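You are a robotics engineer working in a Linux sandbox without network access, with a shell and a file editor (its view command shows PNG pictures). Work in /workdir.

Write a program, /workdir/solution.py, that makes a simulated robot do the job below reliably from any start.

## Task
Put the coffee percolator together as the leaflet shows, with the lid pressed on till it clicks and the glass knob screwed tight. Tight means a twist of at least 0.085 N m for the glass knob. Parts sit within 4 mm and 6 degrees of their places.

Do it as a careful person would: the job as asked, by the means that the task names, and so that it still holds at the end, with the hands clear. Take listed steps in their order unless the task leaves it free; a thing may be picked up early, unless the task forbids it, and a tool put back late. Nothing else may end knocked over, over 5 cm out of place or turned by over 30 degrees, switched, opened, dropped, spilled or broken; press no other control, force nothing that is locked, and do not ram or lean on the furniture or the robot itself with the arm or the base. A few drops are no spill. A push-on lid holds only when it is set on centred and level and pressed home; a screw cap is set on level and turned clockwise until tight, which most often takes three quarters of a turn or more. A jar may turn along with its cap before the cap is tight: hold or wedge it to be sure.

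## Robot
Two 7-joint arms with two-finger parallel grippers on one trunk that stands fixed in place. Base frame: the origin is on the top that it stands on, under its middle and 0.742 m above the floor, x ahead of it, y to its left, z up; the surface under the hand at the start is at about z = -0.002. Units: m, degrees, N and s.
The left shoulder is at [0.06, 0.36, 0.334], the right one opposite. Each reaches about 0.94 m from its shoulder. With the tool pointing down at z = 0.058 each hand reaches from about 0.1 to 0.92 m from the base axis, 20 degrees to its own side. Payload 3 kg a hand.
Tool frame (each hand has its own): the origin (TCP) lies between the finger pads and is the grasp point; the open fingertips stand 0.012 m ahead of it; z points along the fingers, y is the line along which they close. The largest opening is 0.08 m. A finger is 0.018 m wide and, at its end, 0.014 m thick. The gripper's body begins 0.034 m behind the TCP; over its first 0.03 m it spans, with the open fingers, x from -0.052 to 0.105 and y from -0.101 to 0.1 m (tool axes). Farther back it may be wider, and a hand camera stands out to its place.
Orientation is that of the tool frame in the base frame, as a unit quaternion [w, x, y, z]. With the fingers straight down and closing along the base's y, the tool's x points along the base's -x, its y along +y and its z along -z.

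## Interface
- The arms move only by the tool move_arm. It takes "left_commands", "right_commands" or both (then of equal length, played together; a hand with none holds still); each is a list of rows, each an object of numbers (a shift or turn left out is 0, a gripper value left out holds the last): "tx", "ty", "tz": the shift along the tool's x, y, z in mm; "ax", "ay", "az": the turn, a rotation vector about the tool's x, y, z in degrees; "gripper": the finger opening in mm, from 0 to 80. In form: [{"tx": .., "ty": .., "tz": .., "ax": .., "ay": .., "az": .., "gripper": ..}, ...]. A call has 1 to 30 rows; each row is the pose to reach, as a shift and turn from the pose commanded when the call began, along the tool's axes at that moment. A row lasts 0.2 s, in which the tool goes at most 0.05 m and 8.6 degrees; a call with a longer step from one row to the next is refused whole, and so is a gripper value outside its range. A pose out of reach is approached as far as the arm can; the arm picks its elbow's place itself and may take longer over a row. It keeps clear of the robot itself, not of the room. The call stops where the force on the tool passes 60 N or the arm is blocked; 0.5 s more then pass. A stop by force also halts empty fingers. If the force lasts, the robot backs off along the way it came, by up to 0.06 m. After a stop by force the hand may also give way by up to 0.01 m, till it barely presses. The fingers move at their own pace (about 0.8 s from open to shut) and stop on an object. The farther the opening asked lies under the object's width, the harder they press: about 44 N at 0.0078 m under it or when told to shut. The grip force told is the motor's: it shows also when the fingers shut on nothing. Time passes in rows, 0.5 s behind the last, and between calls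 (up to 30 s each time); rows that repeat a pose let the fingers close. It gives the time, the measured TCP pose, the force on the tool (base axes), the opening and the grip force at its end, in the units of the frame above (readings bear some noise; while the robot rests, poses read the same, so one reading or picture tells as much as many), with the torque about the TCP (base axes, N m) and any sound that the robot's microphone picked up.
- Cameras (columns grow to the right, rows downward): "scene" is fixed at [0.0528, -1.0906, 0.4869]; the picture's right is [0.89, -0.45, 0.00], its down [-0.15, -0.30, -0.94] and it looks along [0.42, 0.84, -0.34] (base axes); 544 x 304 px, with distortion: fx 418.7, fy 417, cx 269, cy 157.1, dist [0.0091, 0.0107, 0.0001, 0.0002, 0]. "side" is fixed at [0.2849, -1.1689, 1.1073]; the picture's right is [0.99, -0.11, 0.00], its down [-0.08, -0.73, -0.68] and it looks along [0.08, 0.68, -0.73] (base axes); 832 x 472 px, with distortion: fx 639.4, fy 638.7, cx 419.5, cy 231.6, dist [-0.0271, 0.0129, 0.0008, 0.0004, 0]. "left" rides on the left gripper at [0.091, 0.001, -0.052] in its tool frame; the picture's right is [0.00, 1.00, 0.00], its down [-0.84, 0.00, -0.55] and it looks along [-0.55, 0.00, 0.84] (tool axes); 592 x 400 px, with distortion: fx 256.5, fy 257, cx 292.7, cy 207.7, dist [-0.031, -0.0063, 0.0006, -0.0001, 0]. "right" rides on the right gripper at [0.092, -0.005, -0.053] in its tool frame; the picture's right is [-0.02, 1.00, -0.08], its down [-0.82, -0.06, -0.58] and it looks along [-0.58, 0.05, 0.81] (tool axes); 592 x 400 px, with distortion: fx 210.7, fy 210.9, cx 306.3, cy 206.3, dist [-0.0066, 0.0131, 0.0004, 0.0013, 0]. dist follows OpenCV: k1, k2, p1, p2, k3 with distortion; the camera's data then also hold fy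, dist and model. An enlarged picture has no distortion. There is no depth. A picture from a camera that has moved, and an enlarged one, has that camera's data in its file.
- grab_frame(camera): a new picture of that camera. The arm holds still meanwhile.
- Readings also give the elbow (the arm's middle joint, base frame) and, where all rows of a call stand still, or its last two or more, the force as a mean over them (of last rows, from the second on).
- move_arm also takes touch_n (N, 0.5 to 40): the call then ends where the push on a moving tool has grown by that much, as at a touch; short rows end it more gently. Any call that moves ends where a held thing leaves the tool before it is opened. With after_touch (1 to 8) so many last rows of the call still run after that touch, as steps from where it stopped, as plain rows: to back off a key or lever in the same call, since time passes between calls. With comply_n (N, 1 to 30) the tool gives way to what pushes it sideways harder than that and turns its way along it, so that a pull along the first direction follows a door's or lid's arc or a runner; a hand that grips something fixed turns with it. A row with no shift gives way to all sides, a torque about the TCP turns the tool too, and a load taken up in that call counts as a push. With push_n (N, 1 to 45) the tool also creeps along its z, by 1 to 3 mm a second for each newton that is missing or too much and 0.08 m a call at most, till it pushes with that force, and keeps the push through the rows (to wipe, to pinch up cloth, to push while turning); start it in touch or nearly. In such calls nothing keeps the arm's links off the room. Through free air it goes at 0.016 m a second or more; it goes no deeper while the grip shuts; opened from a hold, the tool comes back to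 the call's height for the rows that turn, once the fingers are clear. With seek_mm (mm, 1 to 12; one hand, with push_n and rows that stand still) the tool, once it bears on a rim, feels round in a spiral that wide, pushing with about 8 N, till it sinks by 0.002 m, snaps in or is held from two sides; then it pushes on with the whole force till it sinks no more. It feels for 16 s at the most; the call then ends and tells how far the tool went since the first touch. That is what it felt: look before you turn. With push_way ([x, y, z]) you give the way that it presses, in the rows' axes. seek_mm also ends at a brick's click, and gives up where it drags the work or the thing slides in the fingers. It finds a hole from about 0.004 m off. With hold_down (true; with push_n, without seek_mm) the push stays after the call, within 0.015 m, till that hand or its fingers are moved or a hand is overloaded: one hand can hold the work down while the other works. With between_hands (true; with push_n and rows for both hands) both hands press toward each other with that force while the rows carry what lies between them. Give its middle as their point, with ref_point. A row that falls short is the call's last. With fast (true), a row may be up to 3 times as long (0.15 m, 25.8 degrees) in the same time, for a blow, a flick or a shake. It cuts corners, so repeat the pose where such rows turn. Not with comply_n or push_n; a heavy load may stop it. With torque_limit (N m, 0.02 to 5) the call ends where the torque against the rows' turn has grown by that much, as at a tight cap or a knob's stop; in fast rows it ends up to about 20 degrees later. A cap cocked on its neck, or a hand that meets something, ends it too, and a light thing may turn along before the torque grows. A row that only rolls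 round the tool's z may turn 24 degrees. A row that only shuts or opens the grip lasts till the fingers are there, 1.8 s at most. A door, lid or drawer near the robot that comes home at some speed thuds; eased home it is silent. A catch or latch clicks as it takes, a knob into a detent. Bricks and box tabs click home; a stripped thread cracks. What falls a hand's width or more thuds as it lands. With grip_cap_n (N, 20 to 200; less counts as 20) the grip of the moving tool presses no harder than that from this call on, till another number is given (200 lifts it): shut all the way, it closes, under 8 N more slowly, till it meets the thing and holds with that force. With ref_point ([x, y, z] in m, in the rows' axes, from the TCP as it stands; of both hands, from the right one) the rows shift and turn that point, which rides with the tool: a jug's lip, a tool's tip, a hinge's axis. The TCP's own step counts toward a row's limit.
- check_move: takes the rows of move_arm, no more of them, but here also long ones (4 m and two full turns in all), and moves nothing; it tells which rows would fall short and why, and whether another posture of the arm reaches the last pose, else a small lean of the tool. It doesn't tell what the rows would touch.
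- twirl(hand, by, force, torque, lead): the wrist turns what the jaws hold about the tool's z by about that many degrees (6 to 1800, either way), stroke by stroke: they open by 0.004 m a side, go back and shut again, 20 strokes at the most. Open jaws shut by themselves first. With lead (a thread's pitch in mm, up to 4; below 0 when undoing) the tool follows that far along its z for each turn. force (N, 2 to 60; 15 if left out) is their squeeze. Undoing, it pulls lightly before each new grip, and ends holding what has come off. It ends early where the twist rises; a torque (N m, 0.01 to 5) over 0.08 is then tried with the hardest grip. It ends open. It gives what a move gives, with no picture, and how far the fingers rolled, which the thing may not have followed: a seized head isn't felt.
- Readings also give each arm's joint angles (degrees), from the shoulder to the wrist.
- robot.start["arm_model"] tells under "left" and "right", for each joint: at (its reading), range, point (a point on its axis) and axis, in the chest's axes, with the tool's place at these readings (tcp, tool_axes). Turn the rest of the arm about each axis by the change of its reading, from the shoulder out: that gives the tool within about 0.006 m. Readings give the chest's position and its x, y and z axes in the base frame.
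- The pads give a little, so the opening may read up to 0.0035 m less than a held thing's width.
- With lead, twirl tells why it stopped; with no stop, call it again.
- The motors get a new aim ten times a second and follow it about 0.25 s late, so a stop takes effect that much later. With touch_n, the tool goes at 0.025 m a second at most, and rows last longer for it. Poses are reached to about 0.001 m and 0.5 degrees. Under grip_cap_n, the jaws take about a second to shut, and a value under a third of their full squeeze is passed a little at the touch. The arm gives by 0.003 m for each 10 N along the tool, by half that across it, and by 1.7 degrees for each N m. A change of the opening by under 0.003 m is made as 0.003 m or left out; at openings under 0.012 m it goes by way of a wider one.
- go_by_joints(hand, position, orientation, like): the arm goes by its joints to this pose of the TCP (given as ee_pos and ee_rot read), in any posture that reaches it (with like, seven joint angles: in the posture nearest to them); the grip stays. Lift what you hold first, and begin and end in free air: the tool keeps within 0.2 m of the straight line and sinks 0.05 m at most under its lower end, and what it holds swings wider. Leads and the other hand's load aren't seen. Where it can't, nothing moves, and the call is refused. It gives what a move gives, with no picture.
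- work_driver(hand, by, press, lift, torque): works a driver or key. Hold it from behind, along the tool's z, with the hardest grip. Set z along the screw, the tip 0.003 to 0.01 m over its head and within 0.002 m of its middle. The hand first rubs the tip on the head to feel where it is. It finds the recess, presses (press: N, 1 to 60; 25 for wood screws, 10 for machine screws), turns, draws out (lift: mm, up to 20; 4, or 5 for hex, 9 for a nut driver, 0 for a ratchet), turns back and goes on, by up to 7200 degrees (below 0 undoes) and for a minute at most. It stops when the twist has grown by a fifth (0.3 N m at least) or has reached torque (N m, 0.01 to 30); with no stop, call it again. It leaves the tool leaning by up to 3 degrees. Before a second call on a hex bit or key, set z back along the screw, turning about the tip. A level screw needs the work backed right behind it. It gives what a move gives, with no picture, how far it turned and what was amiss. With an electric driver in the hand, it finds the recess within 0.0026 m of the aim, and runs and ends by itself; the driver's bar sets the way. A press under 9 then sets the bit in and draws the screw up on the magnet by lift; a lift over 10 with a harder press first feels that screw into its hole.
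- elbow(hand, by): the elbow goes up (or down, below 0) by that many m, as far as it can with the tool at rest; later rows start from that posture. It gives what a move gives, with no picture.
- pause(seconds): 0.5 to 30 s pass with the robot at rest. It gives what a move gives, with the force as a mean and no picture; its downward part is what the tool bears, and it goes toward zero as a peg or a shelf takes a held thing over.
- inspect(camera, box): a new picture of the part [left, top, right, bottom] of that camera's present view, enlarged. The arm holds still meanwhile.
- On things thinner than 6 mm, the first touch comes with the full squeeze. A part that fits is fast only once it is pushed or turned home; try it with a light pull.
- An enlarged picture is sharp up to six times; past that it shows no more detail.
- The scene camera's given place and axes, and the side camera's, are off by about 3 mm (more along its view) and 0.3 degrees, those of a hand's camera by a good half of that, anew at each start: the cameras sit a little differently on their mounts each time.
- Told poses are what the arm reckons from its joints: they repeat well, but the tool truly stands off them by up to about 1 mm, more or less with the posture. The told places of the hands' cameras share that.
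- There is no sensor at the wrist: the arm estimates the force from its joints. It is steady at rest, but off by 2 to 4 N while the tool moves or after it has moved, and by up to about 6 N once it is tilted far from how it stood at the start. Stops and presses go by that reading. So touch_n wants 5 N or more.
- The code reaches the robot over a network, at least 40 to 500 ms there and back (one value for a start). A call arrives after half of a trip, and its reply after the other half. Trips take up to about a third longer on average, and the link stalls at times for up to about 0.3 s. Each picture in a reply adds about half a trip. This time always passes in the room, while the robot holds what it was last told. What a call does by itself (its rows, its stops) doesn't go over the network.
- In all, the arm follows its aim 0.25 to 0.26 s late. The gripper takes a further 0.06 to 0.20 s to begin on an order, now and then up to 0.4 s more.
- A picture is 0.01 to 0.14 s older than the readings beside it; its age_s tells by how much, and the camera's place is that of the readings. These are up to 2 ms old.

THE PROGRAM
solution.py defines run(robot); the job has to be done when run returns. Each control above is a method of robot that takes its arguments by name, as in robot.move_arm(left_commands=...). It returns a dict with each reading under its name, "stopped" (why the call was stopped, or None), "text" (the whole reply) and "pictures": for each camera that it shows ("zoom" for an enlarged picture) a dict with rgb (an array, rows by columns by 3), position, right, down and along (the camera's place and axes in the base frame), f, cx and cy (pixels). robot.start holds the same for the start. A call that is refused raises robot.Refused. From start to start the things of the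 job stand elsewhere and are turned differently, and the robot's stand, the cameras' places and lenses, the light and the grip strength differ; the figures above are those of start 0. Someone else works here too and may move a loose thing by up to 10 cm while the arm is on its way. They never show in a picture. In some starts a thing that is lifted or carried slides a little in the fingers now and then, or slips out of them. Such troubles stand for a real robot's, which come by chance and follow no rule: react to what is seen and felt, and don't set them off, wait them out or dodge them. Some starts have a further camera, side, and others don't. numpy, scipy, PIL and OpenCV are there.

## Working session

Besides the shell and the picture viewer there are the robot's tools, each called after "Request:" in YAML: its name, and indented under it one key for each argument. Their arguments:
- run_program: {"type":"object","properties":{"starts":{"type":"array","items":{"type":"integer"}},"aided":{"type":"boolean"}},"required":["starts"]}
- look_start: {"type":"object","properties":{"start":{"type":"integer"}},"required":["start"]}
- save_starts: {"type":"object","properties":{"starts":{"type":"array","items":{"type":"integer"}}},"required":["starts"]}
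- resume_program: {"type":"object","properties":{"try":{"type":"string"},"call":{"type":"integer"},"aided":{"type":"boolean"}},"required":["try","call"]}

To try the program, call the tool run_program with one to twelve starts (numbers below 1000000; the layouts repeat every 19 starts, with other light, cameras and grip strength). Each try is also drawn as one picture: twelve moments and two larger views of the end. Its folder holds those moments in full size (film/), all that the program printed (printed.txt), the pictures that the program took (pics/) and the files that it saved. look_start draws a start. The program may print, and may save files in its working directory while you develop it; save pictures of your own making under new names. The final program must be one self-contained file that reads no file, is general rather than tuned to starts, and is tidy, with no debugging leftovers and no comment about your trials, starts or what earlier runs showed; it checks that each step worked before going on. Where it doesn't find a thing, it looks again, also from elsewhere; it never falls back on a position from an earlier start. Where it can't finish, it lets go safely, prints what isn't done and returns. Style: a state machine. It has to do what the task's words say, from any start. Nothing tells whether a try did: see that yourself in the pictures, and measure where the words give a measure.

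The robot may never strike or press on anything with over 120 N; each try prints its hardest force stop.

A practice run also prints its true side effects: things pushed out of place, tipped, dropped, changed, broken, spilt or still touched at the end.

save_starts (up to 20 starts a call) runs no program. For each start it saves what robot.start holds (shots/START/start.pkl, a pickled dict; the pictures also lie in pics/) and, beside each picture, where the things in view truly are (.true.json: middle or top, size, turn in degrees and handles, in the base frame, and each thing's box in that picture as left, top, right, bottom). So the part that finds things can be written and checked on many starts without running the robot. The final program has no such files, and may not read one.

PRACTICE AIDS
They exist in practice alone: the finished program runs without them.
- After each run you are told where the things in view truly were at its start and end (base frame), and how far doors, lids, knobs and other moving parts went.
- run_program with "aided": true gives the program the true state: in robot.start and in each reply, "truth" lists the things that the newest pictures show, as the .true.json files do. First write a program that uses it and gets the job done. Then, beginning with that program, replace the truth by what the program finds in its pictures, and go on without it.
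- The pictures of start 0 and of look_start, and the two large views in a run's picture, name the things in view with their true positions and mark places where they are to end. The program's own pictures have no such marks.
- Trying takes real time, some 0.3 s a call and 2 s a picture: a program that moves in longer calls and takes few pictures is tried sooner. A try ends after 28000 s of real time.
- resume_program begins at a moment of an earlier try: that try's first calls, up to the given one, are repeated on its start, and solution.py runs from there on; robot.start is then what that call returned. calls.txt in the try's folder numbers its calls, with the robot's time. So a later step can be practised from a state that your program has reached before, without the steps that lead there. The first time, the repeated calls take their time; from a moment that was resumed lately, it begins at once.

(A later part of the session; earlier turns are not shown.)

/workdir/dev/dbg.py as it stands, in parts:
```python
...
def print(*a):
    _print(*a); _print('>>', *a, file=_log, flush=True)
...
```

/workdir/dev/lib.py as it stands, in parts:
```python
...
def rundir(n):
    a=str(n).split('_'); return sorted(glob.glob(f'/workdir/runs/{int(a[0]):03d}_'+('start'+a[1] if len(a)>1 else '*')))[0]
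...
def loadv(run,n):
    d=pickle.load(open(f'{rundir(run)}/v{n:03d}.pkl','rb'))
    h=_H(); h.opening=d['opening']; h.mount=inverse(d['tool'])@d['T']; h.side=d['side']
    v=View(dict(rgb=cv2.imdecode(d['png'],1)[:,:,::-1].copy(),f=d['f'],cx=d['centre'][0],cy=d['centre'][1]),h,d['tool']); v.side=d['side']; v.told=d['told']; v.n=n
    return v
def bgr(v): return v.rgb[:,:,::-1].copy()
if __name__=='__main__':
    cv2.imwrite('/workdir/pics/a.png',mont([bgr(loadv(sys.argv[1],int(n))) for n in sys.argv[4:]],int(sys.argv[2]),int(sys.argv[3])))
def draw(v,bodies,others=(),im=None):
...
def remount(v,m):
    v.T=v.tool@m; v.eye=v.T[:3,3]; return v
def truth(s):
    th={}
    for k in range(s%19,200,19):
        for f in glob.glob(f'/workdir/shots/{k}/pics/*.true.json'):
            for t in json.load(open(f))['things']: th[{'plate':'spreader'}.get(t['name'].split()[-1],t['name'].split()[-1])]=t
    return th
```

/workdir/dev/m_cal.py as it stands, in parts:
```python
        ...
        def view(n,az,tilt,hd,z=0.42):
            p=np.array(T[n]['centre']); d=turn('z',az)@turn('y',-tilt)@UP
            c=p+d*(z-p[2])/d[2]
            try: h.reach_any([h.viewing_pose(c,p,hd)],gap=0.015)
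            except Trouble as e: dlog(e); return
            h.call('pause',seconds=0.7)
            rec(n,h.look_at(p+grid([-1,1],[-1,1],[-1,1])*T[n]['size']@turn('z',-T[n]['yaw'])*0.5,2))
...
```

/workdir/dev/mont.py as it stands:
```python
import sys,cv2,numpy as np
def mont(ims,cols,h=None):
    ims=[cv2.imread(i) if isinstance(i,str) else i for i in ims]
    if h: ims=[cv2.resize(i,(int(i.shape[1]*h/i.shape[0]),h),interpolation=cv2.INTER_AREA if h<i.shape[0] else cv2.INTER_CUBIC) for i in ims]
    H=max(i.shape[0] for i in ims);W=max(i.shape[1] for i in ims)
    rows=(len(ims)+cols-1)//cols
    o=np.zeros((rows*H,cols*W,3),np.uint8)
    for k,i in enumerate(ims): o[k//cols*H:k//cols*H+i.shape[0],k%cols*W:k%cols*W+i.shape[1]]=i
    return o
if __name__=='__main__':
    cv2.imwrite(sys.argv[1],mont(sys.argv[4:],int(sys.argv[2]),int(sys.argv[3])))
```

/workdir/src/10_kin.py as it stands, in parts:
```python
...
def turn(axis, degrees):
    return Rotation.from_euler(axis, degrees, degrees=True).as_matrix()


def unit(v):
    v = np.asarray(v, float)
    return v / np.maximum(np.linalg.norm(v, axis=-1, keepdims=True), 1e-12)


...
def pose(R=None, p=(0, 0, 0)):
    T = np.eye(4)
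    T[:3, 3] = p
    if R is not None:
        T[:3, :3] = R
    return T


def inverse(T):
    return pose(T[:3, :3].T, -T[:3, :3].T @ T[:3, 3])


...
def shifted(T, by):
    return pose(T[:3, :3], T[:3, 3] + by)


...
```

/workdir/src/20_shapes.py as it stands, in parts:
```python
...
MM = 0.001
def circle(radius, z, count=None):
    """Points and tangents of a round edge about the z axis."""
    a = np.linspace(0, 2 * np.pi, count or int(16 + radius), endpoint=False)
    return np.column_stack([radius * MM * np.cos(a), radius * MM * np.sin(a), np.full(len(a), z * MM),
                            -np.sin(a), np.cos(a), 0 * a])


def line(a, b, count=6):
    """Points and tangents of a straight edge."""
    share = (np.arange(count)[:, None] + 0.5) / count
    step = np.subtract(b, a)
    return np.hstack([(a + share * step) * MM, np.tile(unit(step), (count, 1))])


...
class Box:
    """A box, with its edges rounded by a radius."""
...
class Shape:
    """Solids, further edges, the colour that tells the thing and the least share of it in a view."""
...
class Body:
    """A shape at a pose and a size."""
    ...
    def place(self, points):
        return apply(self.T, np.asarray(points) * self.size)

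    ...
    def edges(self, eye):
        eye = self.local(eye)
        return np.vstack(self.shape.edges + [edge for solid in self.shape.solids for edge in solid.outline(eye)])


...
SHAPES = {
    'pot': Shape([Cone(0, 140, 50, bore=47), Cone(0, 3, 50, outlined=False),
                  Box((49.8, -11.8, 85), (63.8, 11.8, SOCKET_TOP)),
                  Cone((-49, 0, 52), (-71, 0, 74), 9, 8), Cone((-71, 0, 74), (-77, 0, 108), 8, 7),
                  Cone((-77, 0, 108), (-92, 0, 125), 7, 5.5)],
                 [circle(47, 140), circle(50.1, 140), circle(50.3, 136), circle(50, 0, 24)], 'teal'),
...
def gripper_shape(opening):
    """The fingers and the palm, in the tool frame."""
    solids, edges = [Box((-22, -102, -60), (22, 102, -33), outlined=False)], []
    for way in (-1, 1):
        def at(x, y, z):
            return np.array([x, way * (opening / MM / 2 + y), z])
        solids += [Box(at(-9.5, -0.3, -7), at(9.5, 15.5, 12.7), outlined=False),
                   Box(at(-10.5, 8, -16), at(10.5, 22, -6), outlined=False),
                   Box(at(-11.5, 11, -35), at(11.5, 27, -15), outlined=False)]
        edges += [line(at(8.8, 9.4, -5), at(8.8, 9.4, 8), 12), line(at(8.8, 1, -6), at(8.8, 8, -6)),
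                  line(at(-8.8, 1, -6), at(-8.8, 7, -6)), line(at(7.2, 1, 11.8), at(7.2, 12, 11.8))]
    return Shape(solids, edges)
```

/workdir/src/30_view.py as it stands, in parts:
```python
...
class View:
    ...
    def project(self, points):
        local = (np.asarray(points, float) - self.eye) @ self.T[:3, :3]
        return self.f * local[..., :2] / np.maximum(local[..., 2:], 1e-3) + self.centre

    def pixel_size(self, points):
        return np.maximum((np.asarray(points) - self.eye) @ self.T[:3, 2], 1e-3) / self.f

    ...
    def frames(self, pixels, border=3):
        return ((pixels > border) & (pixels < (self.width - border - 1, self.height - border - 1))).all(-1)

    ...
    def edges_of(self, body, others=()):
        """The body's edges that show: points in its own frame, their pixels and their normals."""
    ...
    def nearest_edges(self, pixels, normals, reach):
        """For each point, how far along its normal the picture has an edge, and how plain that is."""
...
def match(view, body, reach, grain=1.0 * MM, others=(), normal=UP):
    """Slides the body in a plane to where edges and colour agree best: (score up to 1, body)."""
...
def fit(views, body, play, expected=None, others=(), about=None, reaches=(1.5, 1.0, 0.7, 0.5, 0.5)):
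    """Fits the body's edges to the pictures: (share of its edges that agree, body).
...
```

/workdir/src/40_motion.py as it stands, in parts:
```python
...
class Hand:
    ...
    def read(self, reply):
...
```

```bash
cd /workdir; python3 -c "
import pickle,glob
for d in sorted(glob.glob('runs/01*')):
    try: print(d,pickle.load(open(d+'/idx.pkl','rb')))
    except Exception as e: print(d,e)
t=pickle.load(open('runs/010_start3/truth.pkl','rb'))
for k,v in t.items(): print(k,{a:b for a,b in v.items() if a in('centre','size','yaw')})
"
```

```text
runs/010_start3 {'survey': [1, 2, 3, 4, 5, 6, 7, 8, 30, 31, 32, 33, 34, 35, 36, 37], 'fingers': [9, 10, 11, 38, 39, 40], 'pot': [12, 13, 14, 15, 16, 17, 18, 41, 42, 43, 44, 45, 46, 47, 48], 'stem': [19, 20, 21], 'spring': [22, 23, 24], 'basket': [25, 26], 'spreader': [27, 28, 29], 'lid': [49, 50, 51], 'knob': [52, 53, 54], 'handle': [55, 56, 57]}
runs/011_start12 {'survey': [1, 2, 3, 4, 5, 6, 7, 8, 28, 29, 30, 31, 32, 33, 34, 35], 'fingers': [9, 10, 11, 36, 37, 38], 'pot': [12, 13, 14, 15, 16, 17, 18, 39, 40, 41, 42, 43, 44, 45], 'stem': [19, 20, 21], 'basket': [22, 23, 24], 'spreader': [25, 26, 27], 'spring': [46, 47, 48], 'lid': [49, 50, 51], 'knob': [52, 53], 'handle': [54, 55]}
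runs/011_start15 {'survey': [1, 2, 3, 4, 5, 6, 7, 8, 28, 29, 30, 31, 32, 33, 34, 35], 'fingers': [9, 10, 11, 36, 37, 38], 'pot': [12, 13, 14, 15, 16, 17, 18, 39, 40, 41, 42, 43, 44, 45], 'stem': [19, 20, 21], 'spring': [22, 23, 24], 'spreader': [25, 26, 27], 'basket': [46, 47, 48], 'lid': [49, 50, 51], 'knob': [52, 53, 54], 'handle': [55, 56, 57]}
runs/011_start17 {'survey': [1, 2, 3, 4, 5, 6, 7, 8, 28, 29, 30, 31, 32, 33, 34, 35], 'fingers': [9, 10, 11, 36, 37, 38], 'pot': [12, 13, 14, 15, 16, 17, 18, 19, 39, 40, 41, 42, 43, 44, 45, 46], 'stem': [20, 21], 'basket': [22, 23, 24], 'spreader': [25, 26, 27], 'spring': [47, 48, 49], 'lid': [50, 51, 52], 'knob': [53, 54, 55]}
runs/011_start5 {'survey': [1, 2, 3, 4, 5, 6, 7, 8, 31, 32, 33, 34, 35, 36, 37, 38], 'fingers': [9, 10, 11, 39, 40, 41], 'pot': [12, 13, 14, 15, 16, 17, 18, 19, 42, 43, 44, 45, 46, 47, 48, 49], 'stem': [20, 21, 22], 'spreader': [23, 24, 25], 'lid': [26, 27], 'knob': [28, 29, 30], 'spring': [50, 51], 'basket': [52, 53, 54], 'handle': [55, 56]}
runs/011_start9 {'survey': [1, 2, 3, 4, 5, 6, 7, 8, 26, 27, 28, 29, 30, 31, 32, 33], 'fingers': [9, 10, 11, 34, 35, 36], 'pot': [12, 13, 14, 15, 16, 17, 18, 37, 38, 39, 40, 41, 42, 43, 44], 'spring': [19, 20], 'basket': [21, 22, 23], 'spreader': [24, 25], 'stem': [45, 46, 47], 'lid': [48, 49, 50], 'knob': [51, 52], 'handle': [53, 54]}
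percolator pot {'centre': [0.279, -0.068, 0.067], 'size': [0.16, 0.1, 0.14], 'yaw': -102.0}
pump stem {'centre': [0.35, 0.415, 0.07], 'size': [0.056, 0.056, 0.146], 'yaw': 77.0}
brass spring {'centre': [0.474, 0.103, 0.007], 'size': [0.014, 0.014, 0.018], 'yaw': 152.0}
coffee basket {'centre': [0.201, 0.26, 0.024], 'size': [0.084, 0.084, 0.052], 'yaw': 87.0}
spreader plate {'centre': [0.346, 0.118, 0.005], 'size': [0.084, 0.084, 0.015], 'yaw': 64.0}
pot handle {'centre': [0.503, -0.096, 0.048], 'size': [0.053, 0.02, 0.101], 'yaw': -2.0}
pot lid {'centre': [0.433, -0.263, 0.014], 'size': [0.104, 0.104, 0.033], 'yaw': -116.0}
glass knob {'centre': [0.303, -0.207, 0.015], 'size': [0.036, 0.036, 0.034], 'yaw': 77.0}
leaflet {'centre': [0.667, -0.196, 0.121], 'size': [0.392, 0.18, 0.248], 'yaw': -91.0}
handle block {'centre': [0.325, -0.331, 0.015], 'size': [0.07, 0.06, 0.034], 'yaw': -132.0}
```

```bash
cd /workdir && python3 dev/lib.py 10 3 399 9 10 38 39 12 13 && cp pics/a.png pics/b.png && python3 dev/lib.py 11_9 3 399 9 10 34 35 14 15
```

```text
(no output)
```

View /workdir/pics/b.png

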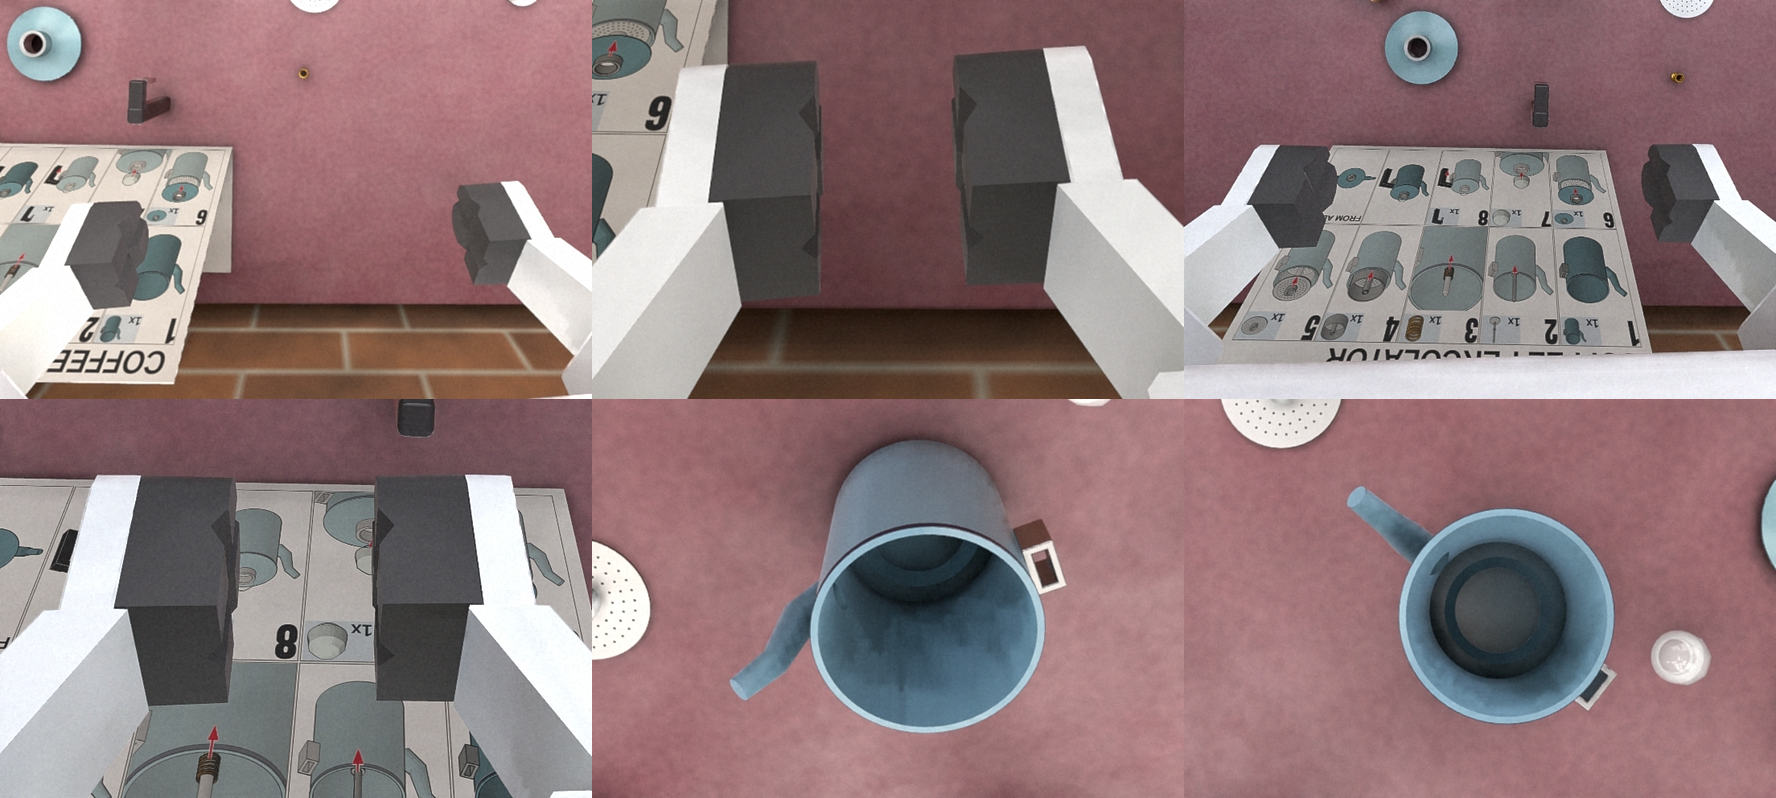

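View /workdir/pics/a.png

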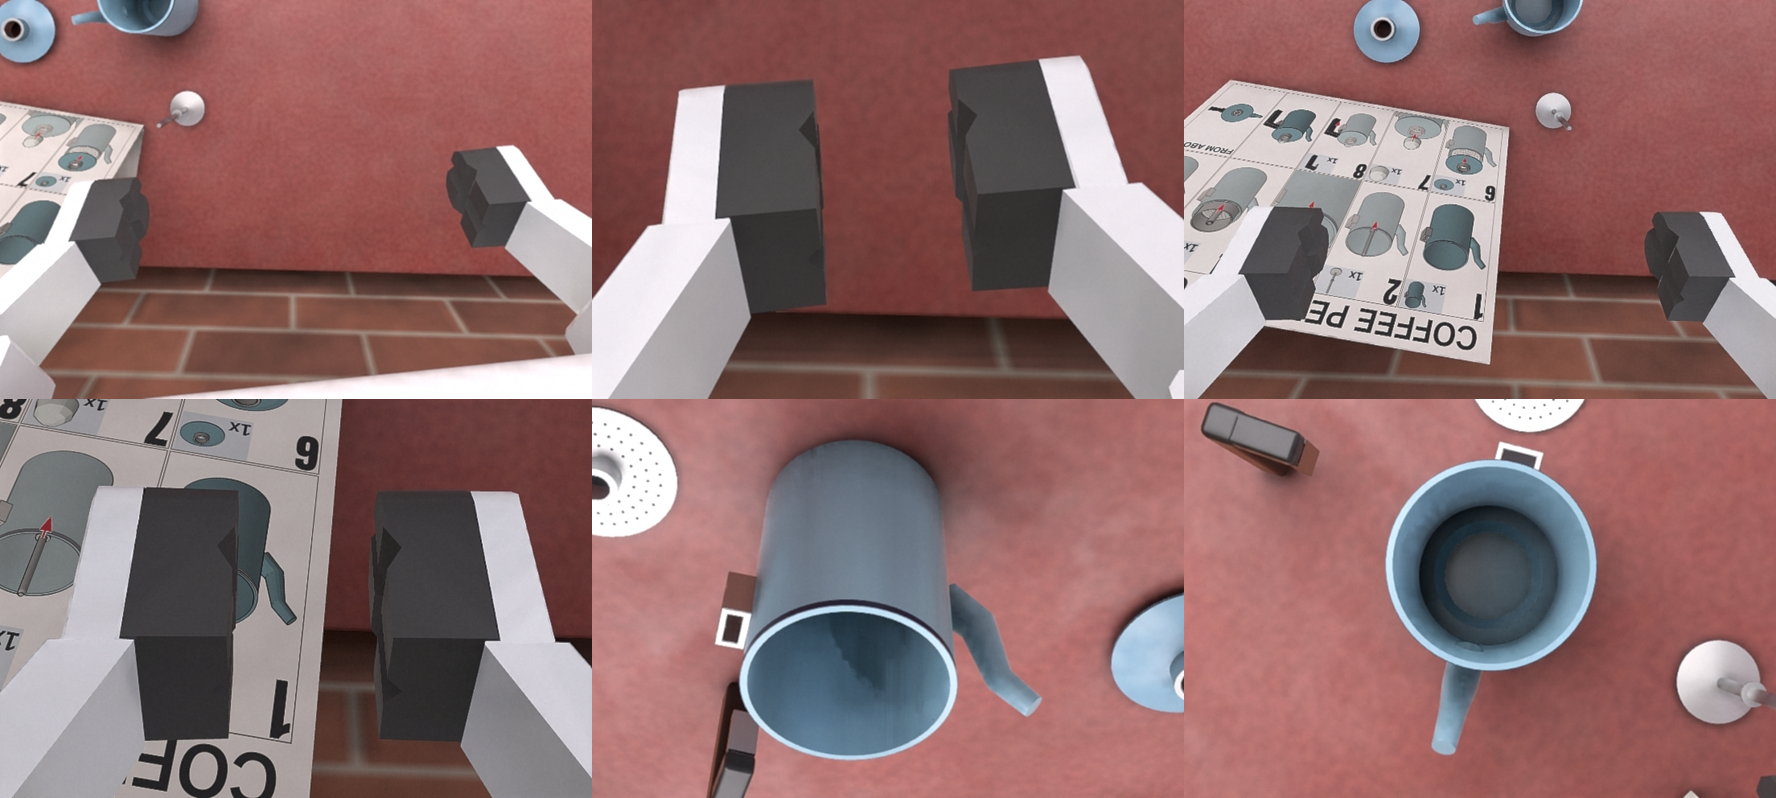

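```bash
cd /workdir && cat > dev/ba.py <<'E'
from lib import *
from scipy.optimize import least_squares
RUNS=['10','11_5','11_15','11_17','11_9','11_12']
def load(run):
    d=rundir(run); idx=pickle.load(open(d+'/idx.pkl','rb'))
    T={{'plate':'spreader'}.get(n.split()[-1],n.split()[-1]):t for n,t in pickle.load(open(d+'/truth.pkl','rb')).items()}
    V={k:[loadv(run,n) for n in ns] for k,ns in idx.items()}
    return V,T
def bodies(T):
    s=T['stem']['size'][2]/0.146 if 'stem' in T else T['pot']['size'][2]/0.14
    z=T['pot']['centre'][2]-T['pot']['size'][2]/2
    B={}
    for n,t in T.items():
        if n not in SHAPES: continue
        R=turn('z',t['yaw']); p=np.array(t['centre'])+R[:,0]*{'pot':0.0155,'handle':0.0165}.get(n,0)*s; p[2]=z
        B[n]=Body(SHAPES[n],pose(R,p),s)
    return B
def delta(x): return pose(Rotation.from_rotvec(x[3:6],degrees=True).as_matrix(),x[:3]*MM)
ROUND=Shape(SHAPES['pot'].solids[:2]+[Box((49.8,-11.8,85),(63.8,11.8,115),outlined=False)],[circle(47,140),circle(50.1,140),circle(50.3,136)])
if __name__=='__main__':
  out={}
  for run in RUNS:
    V,T=load(run); B=bodies(T); B['pot'].shape=ROUND
    names=[n for n in ('pot','spreader','lid','basket','stem') if n in V]
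    obs=[]
    for n in names:
        for v in V[n]:
            sc,b=match(v,B[n],0.008,0.6*MM)
            ag,b=fit([v],b,(3,3,3,0,0,0,0))
            if ag<0.5: print('  low',n,v.n,round(sc,2),round(ag,2)); continue
            P,px,nr=v.edges_of(b); off,pl=v.nearest_edges(px,nr,2.0); k=(pl>0.3)&(np.abs(off)<1.5)
            obs.append((n,v,P[k],px[k]+nr[k]*off[k,None],nr[k]))
    sides=('left','right'); N=len(names)
    def unpack(x):
        M={s:delta(x[6*i:6*i+6]) for i,s in enumerate(sides)}
        bb={n:Body(B[n].shape,shifted(B[n].T,[x[14+2*i]*MM,x[15+2*i]*MM,x[12]*MM]),B[n].size*(1+x[13]/100)) for i,n in enumerate(names)}
        return M,bb,x[14+2*N:].reshape(-1,3)
    def res(x):
        M,bb,E=unpack(x); r=[x[:12]/np.tile([2,2,2,.2,.2,.2],2),E.ravel()/0.4]
        for (n,v,P,px,nr),e in zip(obs,E):
            v.T=shifted(v.tool,e*MM)@v.told@M[v.side]; v.eye=v.T[:3,3]
            r.append(((v.project(bb[n].place(P))-px)*nr).sum(1)/0.5*min(1,(40/len(P))**.5))
        return np.concatenate(r)
    s=least_squares(res,np.zeros(14+2*N+3*len(obs)))
    cov=np.sqrt(np.diag(np.linalg.inv(s.jac.T@s.jac)))
    M,bb,E=unpack(s.x)
    print(run,'size',round(bb['pot'].size,4),'(%.4f)'%B['pot'].size,'table',bb['pot'].T[2,3].round(4),B['pot'].T[2,3].round(4),'shift',s.x[14:14+2*N].round(1))
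    for i,sd in enumerate(sides):
        k=[o[1].side==sd for o in obs]
        print('  ',sd,s.x[6*i:6*i+6].round(2),'+-',cov[6*i:6*i+6].round(2),'E mean',E[k].mean(0).round(2),'sd',E[k].std(0).round(2))
    out[run]=dict(M=M,size=bb['pot'].size,table=bb['pot'].T[2,3],E={o[1].n:e for o,e in zip(obs,E)},pos={n:b.T for n,b in bb.items()})
  pickle.dump(out,open('/workdir/dev/ba.pkl','wb'))
E
cd dev && time python3 ba.py
```

```text
10 size 0.9972 (1.0000) table -0.0026 -0.003 shift [ 0.4 -0.6 -0.5  0.4  0.2 -0.4 -0.1  0.2  0.  -0. ]
   left [ 0.07  1.39 -3.26  0.01  0.08 -0.09] +- [0.22 0.2  0.81 0.02 0.03 0.05] E mean [0.   0.08 0.02] sd [0.24 0.29 0.57]
   right [ 0.65  0.09 -1.81 -0.05  0.11 -0.04] +- [0.43 0.29 0.81 0.04 0.06 0.09] E mean [-0.   -0.11 -0.03] sd [0.16 0.15 0.26]
11_5 size 0.9753 (0.9726) table -0.0097 -0.0095 shift [ 0.6  0.2 -0.2  1.  -0.   1.1  0.2  0.1  0.2  1.2]
   left [ 0.91  2.46  2.98 -0.03  0.18  0.05] +- [0.27 0.21 0.81 0.02 0.03 0.06] E mean [-0.02 -0.08 -0.02] sd [0.28 0.31 0.4 ]
   right [-0.03 -0.2  -4.22 -0.15  0.17  0.01] +- [0.45 0.32 0.81 0.04 0.06 0.1 ] E mean [0.03 0.11 0.03] sd [0.12 0.18 0.6 ]
11_15 size 0.958 (0.9589) table -0.0075 -0.007 shift [-0.7 -0.8 -0.1 -0.4 -0.5  1.2 -1.5  0.2 -0.  -0.8]
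   left [-0.02  1.29  0.06  0.11 -0.03 -0.16] +- [0.24 0.21 0.81 0.02 0.03 0.06] E mean [-0.27  0.25  0.03] sd [0.35 0.4  0.24]
   right [-0.98  0.93  3.    0.05  0.1  -0.11] +- [0.41 0.28 0.8  0.04 0.05 0.08] E mean [ 0.27 -0.25 -0.03] sd [0.28 0.28 0.76]
  low pot 15 0.6 0.49
11_17 size 0.946 (0.9521) table -0.0057 -0.0055 shift [ 0.5 -1.2  1.9 -0.6  0.9 -0.4  0.9 -0.4  1.4 -0.9]
   left [ 2.11 -0.09 -1.49  0.    0.02 -0.15] +- [0.24 0.24 0.83 0.03 0.03 0.06] E mean [-0.08  0.16 -0.01] sd [0.33 0.35 1.55]
   right [ 1.21  1.22  0.58 -0.12 -0.08 -0.18] +- [0.44 0.3  0.82 0.04 0.06 0.09] E mean [ 0.11 -0.21  0.02] sd [0.18 0.29 0.41]
11_9 size 0.9242 (0.9247) table -0.0074 -0.008 shift [-0.6  1.2  0.1  0.9  0.   0.8 -0.3  0.7 -0.2  1.1]
   left [-0.8   0.45 -2.21  0.04  0.1   0.02] +- [0.45 0.33 0.82 0.04 0.06 0.1 ] E mean [-0.   -0.21  0.01] sd [0.14 0.24 0.56]
   right [-0.6   0.93  1.97  0.07 -0.01 -0.05] +- [0.24 0.21 0.83 0.02 0.03 0.05] E mean [ 0.    0.18 -0.  ] sd [0.12 0.27 0.34]
11_12 size 0.9459 (0.9452) table -0.0038 -0.003 shift [-1.  -0.1  0.1  0.1  0.2 -0.5 -0.3 -0.3  0.4 -0.2]
   left [ 1.84  0.79  2.17 -0.05 -0.04  0.11] +- [0.22 0.2  0.82 0.02 0.03 0.05] E mean [-0.05 -0.03  0.  ] sd [0.24 0.26 0.63]
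   right [-0.76 -0.94 -0.87 -0.    0.08 -0.13] +- [0.43 0.32 0.81 0.04 0.06 0.1 ] E mean [ 0.08  0.04 -0.01] sd [0.19 0.14 0.24]
real	0m14.458s
user	0m18.153s
sys	0m0.794s
```

```bash
cd /workdir/dev && cat > fing.py <<'E'
from ba import *
BA=pickle.load(open('ba.pkl','rb'))
ims=[]
for run in RUNS:
    V,T=load(run)
    for v in V['fingers'][1::3]:
        remount(v,v.told@BA[run]['M'][v.side])
        print(run,v.side,(v.told[:3,3]*1000).round(1),v.gripper.shape.edges[0][0,1])
        ims.append(draw(v,[v.gripper]))
cv2.imwrite('../pics/a.png',mont(ims[:9],3,399))
E
python3 fing.py
```

```text
10 left [ 92.   -0.7 -54.1] -0.01695
10 right [ 85.8   2.6 -53.4] -0.017050000000000003
11_5 left [ 84.9  -3.6 -50.8] -0.0171
11_5 right [ 83.9   5.3 -48.1] -0.0171
11_15 left [ 91.2   5.2 -50.9] -0.01715
11_15 right [ 84.6  -4.2 -48.4] -0.017
11_17 left [ 82.8   1.4 -50.1] -0.01725
11_17 right [ 87.5  -4.7 -49.2] -0.0167
11_9 left [ 87.   -2.7 -53. ] -0.0171
11_9 right [ 90.2  -2.5 -53.4] -0.01675
11_12 left [ 87.7   5.1 -48.5] -0.0167
11_12 right [ 89.5   5.5 -50.6] -0.017
```

View /workdir/pics/a.png

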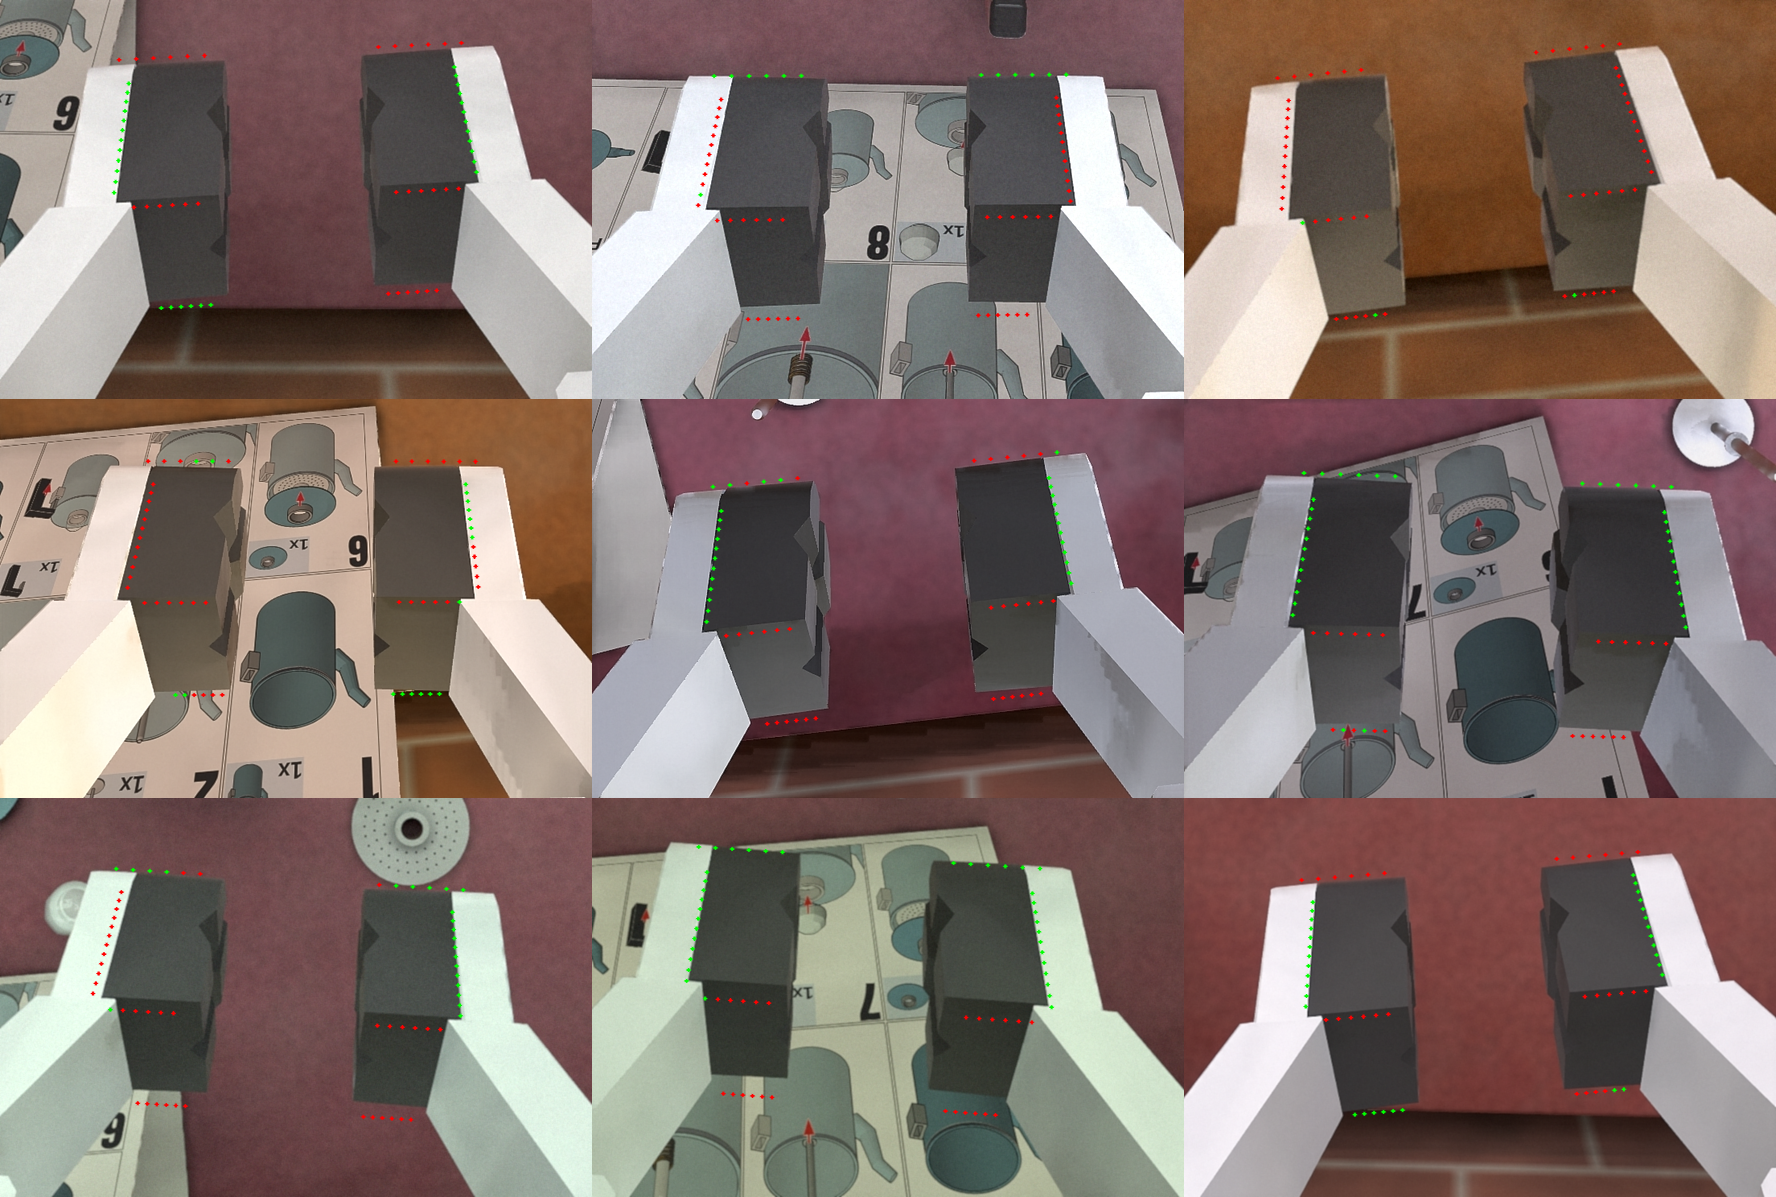

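```bash
cd /workdir/dev && cat > fing.py <<'E'
from ba import *
BA=pickle.load(open('ba.pkl','rb'))
def edges(opening,g):
    E=[]
    for way in (-1,1):
        at=lambda x,y,z: np.array([x,way*(opening/MM/2+y),z])
        E+=[line(at(8.8,g[0],-4.5),at(8.8,g[1],8),12), line(at(8.8,2,g[2]),at(8.8,8,g[3])), line(at(-8.8,1,g[4]),at(-8.8,7,g[5])), line(at(7.2,1.5,g[6]),at(7.2,12.5,g[7]),10), line(at(8.8,g[8],-3),at(8.8,g[9],8),6)]
    return E
g0=np.array([9.4,9.4,-5.2,-5.2,-5.,-5.,11.1,11.1,14.3,14.3])
H=[]
for run in RUNS:
    V,T=load(run)
    for k in (0,3):
        vs=V['fingers'][k:k+3]
        for v in vs: v.op=pickle.load(open(f'{rundir(run)}/v{v.n:03d}.pkl','rb'))['opening']; v.tool=np.eye(4); v.ba=v.told@BA[run]['M'][v.side]
        H.append((run,vs))
def setup(x):
    g=x[:10]
    for i,(run,vs) in enumerate(H):
        y=x[10+9*i:19+9*i]
        for j,v in enumerate(vs):
            remount(v,v.ba@delta(y[:6])); sh=gripper_shape(v.op); sh.edges=edges(v.op+y[6+j]*MM,g); v.gripper=Body(sh,np.eye(4))
x=np.r_[g0,np.zeros(9*len(H))]
for reach in (1.8,1.2,0.6,0.4):
    setup(x); obs=[]
    for run,vs in H:
        for v in vs:
            Ed=np.vstack(v.gripper.shape.edges); px=v.project(Ed[:,:3]); nr=unit((v.project(Ed[:,:3]+1e-4*Ed[:,3:])-px)[:,::-1]*(1,-1))
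            gr=v.pixel_size(Ed[:,:3]); off,pl=v.nearest_edges(px,nr,max(2,reach*MM/np.median(gr)))
            obs.append((v,px+nr*off[:,None],nr,np.sqrt(pl*v.frames(px))*gr/MM))
    def res(x):
        setup(x)
        r=[((v.project(np.vstack(v.gripper.shape.edges)[:,:3])-px)*nr).sum(1)*w for v,px,nr,w in obs]
        r=np.concatenate(r); r=r/np.sqrt(1+(r/(0.4*reach))**2)
        return np.r_[r/0.1,x[10:]/np.tile([.6,.6,1,.1,.1,.1,.15,.15,.15],len(H))]
    s=least_squares(res,x); x=s.x; print(reach,x[:10].round(2),s.cost)
print(x[10:].reshape(-1,9).round(2)); print([[v.op for v in vs] for r,vs in H])
setup(x)
cv2.imwrite('../pics/a.png',mont([draw(v,[v.gripper]) for r,vs in H[:3] for v in vs[:2]],3,399))
pickle.dump({(run,vs[0].side):vs[0].T for run,vs in H},open('fm.pkl','wb'))
E
time python3 fing.py
```

```text
1.8 [ 9.42  9.4  -5.05 -5.24 -5.07 -5.2  11.23 11.41 14.37 14.3 ] 1708.4165946687776
1.2 [ 9.42  9.4  -5.11 -5.15 -5.06 -5.21 11.19 11.42 14.36 14.29] 827.6097211269597
0.6 [ 9.42  9.4  -5.11 -5.13 -5.05 -5.2  11.18 11.45 14.36 14.29] 407.45477673171854
0.4 [ 9.42  9.41 -5.11 -5.13 -5.05 -5.2  11.18 11.45 14.36 14.29] 321.1283182850633
[[-0.37 -0.47 -0.62 -0.03  0.09 -0.09 -0.09  0.04  0.01]
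 [-0.61 -0.02 -1.08 -0.01  0.02 -0.1  -0.05  0.    0.1 ]
 [-0.81 -0.12 -0.05  0.07  0.01 -0.21 -0.05 -0.03  0.01]
 [ 0.5  -0.    0.8  -0.   -0.01 -0.07  0.03  0.03  0.09]
 [ 0.14  0.06  0.36 -0.    0.01 -0.08  0.03 -0.02 -0.07]
 [ 0.19  0.23  0.7   0.03 -0.05  0.17  0.06  0.14  0.06]
 [-0.6  -0.52 -2.63  0.    0.13 -0.07 -0.02  0.08  0.1 ]
 [-0.18  0.01 -1.93  0.03  0.06 -0.04 -0.08  0.05 -0.07]
 [-0.32  0.12  0.59  0.05 -0.   -0.13 -0.03 -0.11 -0.06]
 [-0.45 -1.06  0.14 -0.05 -0.03 -0.09 -0.03  0.04 -0.03]
 [-0.38 -0.29  0.22  0.03  0.01 -0.04  0.01  0.06 -0.06]
 [-0.28  0.07 -0.48  0.04  0.05 -0.04  0.02 -0.1  -0.08]]
[[0.0801, 0.0151, 0.0799], [0.0801, 0.0153, 0.0797], [0.0801, 0.0154, 0.0799], [0.0801, 0.0154, 0.0796], [0.08, 0.0155, 0.0798], [0.08, 0.0152, 0.08], [0.0801, 0.0157, 0.0795], [0.0801, 0.0146, 0.0801], [0.08, 0.0154, 0.0795], [0.08, 0.0147, 0.08], [0.08, 0.0146, 0.0797], [0.08, 0.0152, 0.0797]]
real	1m33.381s
user	1m37.459s
sys	0m0.258s
```

View /workdir/pics/a.png

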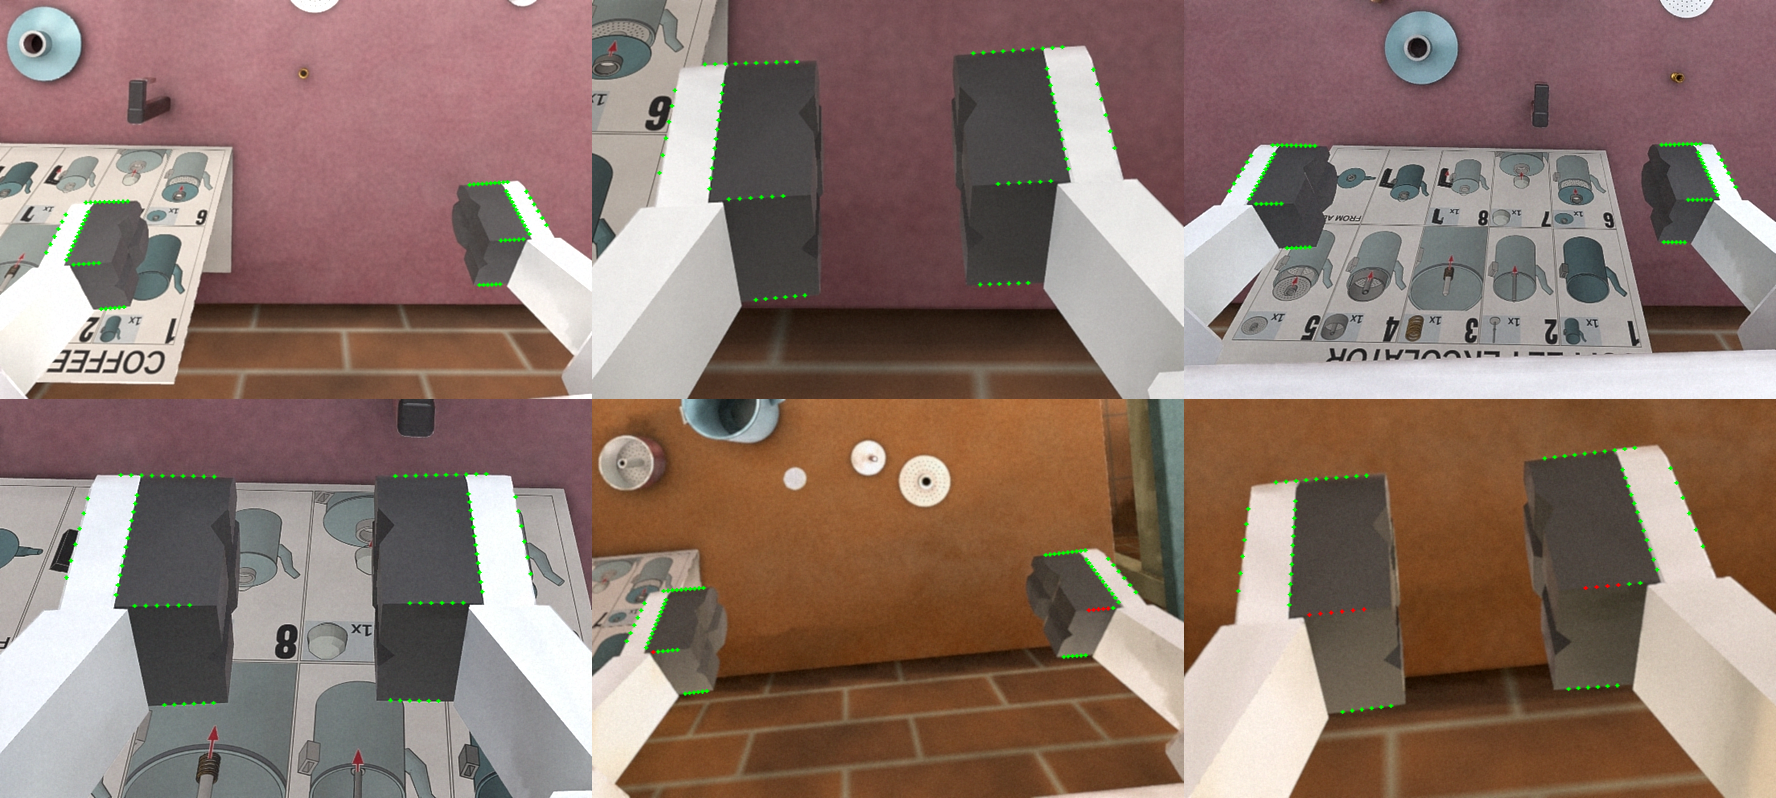

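```bash
cd /workdir && python3 - <<'E'
s=open('src/20_shapes.py').read()
a=s.index("        edges += [line(at(8.8, 9.4"); b=s.index("    return Shape(solids, edges)")
s=s[:a]+"""        edges += [line(at(8.8, 9.4, -4.5), at(8.8, 9.4, 8), 12), line(at(8.8, 14.3, -3), at(8.8, 14.3, 8)),
                  line(at(8.8, 2, -5.1), at(8.8, 8, -5.1)), line(at(-8.8, 0.5, -5.1), at(-8.8, 6, -5.2)),
                  line(at(7.2, 1.5, 11.2), at(7.2, 12.5, 11.45), 10)]
"""+s[b:]
open('src/20_shapes.py','w').write(s)
E
cd dev && cat > cal.py <<'E'
from ba import *
BA=pickle.load(open('ba.pkl','rb')); FM=pickle.load(open('fm.pkl','rb'))
def cal(view):
    along=view.T[:3,2]
    found=[]
    for depth in np.arange(-9,10,3)*MM:
        _,b=match(view,view.gripper.at(shifted(view.tool,depth*along)),7*MM,0.4*MM,normal=along)
        found.append(fit([view],b,(2,2,4,.15,.15,.15,0),view.gripper,about=view.T))
    return max(found,key=lambda e:e[0])
if __name__=='__main__':
  for run in RUNS:
    V,T=load(run)
    for v in [V['fingers'][i] for i in (0,2,3,5)]:
        ag,b=cal(v); m=inverse(b.T)@v.T
        print(run,v.side,round(ag,2),((m[:3,3]-FM[run,v.side][:3,3])*1000).round(2))
E
python3 cal.py | paste - - ; cat > parts.py <<'E'
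from ba import *
BA=pickle.load(open('ba.pkl','rb')); FM=pickle.load(open('fm.pkl','rb'))
def loadc(run):
    V,T=load(run); B=bodies(T)
    for vs in V.values():
        for v in vs: remount(v,FM[run,v.side])
    for n,b in B.items():
        b.size=BA[run]['size']; b.T[2,3]=BA[run]['table']
    return V,B
if __name__=='__main__':
    ims=[]
    for a in sys.argv[2:]:
        run,n,ks=a.split(':'); V,B=loadc(run)
        for k in ks.split(','):
            v=V[n][int(k)]
            sc,b=match(v,B[n],0.005,0.6*MM); ag,b=fit([v],b,(3,3,0.5,0,0,2,0)); print(a,k,round(sc,2),round(ag,2))
            ims.append(draw(v,[b]))
    cv2.imwrite('../pics/a.png',mont(ims,int(sys.argv[1]),399))
E
python3 parts.py 3 10:pot:0,2,4,6,9,11 11_9:pot:0,1,3
```

```text
10 left 1.0 [ 0.06  0.53 -0.06]	10 left 1.0 [-0.02  0.53  0.  ]
10 right 1.0 [-0.03  0.34 -0.1 ]	10 right 1.0 [-0.15  0.33 -0.01]
11_5 left 0.93 [ 0.09  0.49 -0.03]	11_5 left 0.95 [0.03 0.47 0.01]
11_5 right 0.86 [-0.2   0.29 -0.21]	11_5 right 0.86 [-0.25  0.3  -0.17]
11_15 left 0.97 [0.05 0.15 0.18]	11_15 left 0.96 [0.13 0.16 0.12]
11_15 right 0.99 [0.01 0.03 0.15]	11_15 right 0.99 [0.01 0.03 0.16]
11_17 left 0.99 [0.01 0.45 0.02]	11_17 left 1.0 [-0.17  0.41  0.1 ]
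11_17 right 1.0 [-0.01  0.12 -0.11]	11_17 right 1.0 [-0.01  0.13 -0.11]
11_9 left 1.0 [0.1  0.31 0.1 ]	11_9 left 1.0 [0.13 0.3  0.08]
11_9 right 1.0 [0.05 0.07 0.04]	11_9 right 1.0 [0.04 0.07 0.04]
11_12 left 0.96 [-0.01 -0.16 -0.02]	11_12 left 0.96 [ 0.06 -0.16 -0.05]
11_12 right 0.97 [-0.05  0.35  0.08]	11_12 right 0.94 [0.07 0.4  0.03]
10:pot:0,2,4,6,9,11 0 0.72 0.88
10:pot:0,2,4,6,9,11 2 0.73 0.87
10:pot:0,2,4,6,9,11 4 0.71 0.85
10:pot:0,2,4,6,9,11 6 0.81 0.97
10:pot:0,2,4,6,9,11 9 0.65 0.84
10:pot:0,2,4,6,9,11 11 0.77 0.89
11_9:pot:0,1,3 0 0.75 0.85
11_9:pot:0,1,3 1 0.82 0.86
11_9:pot:0,1,3 3 0.85 0.88
```

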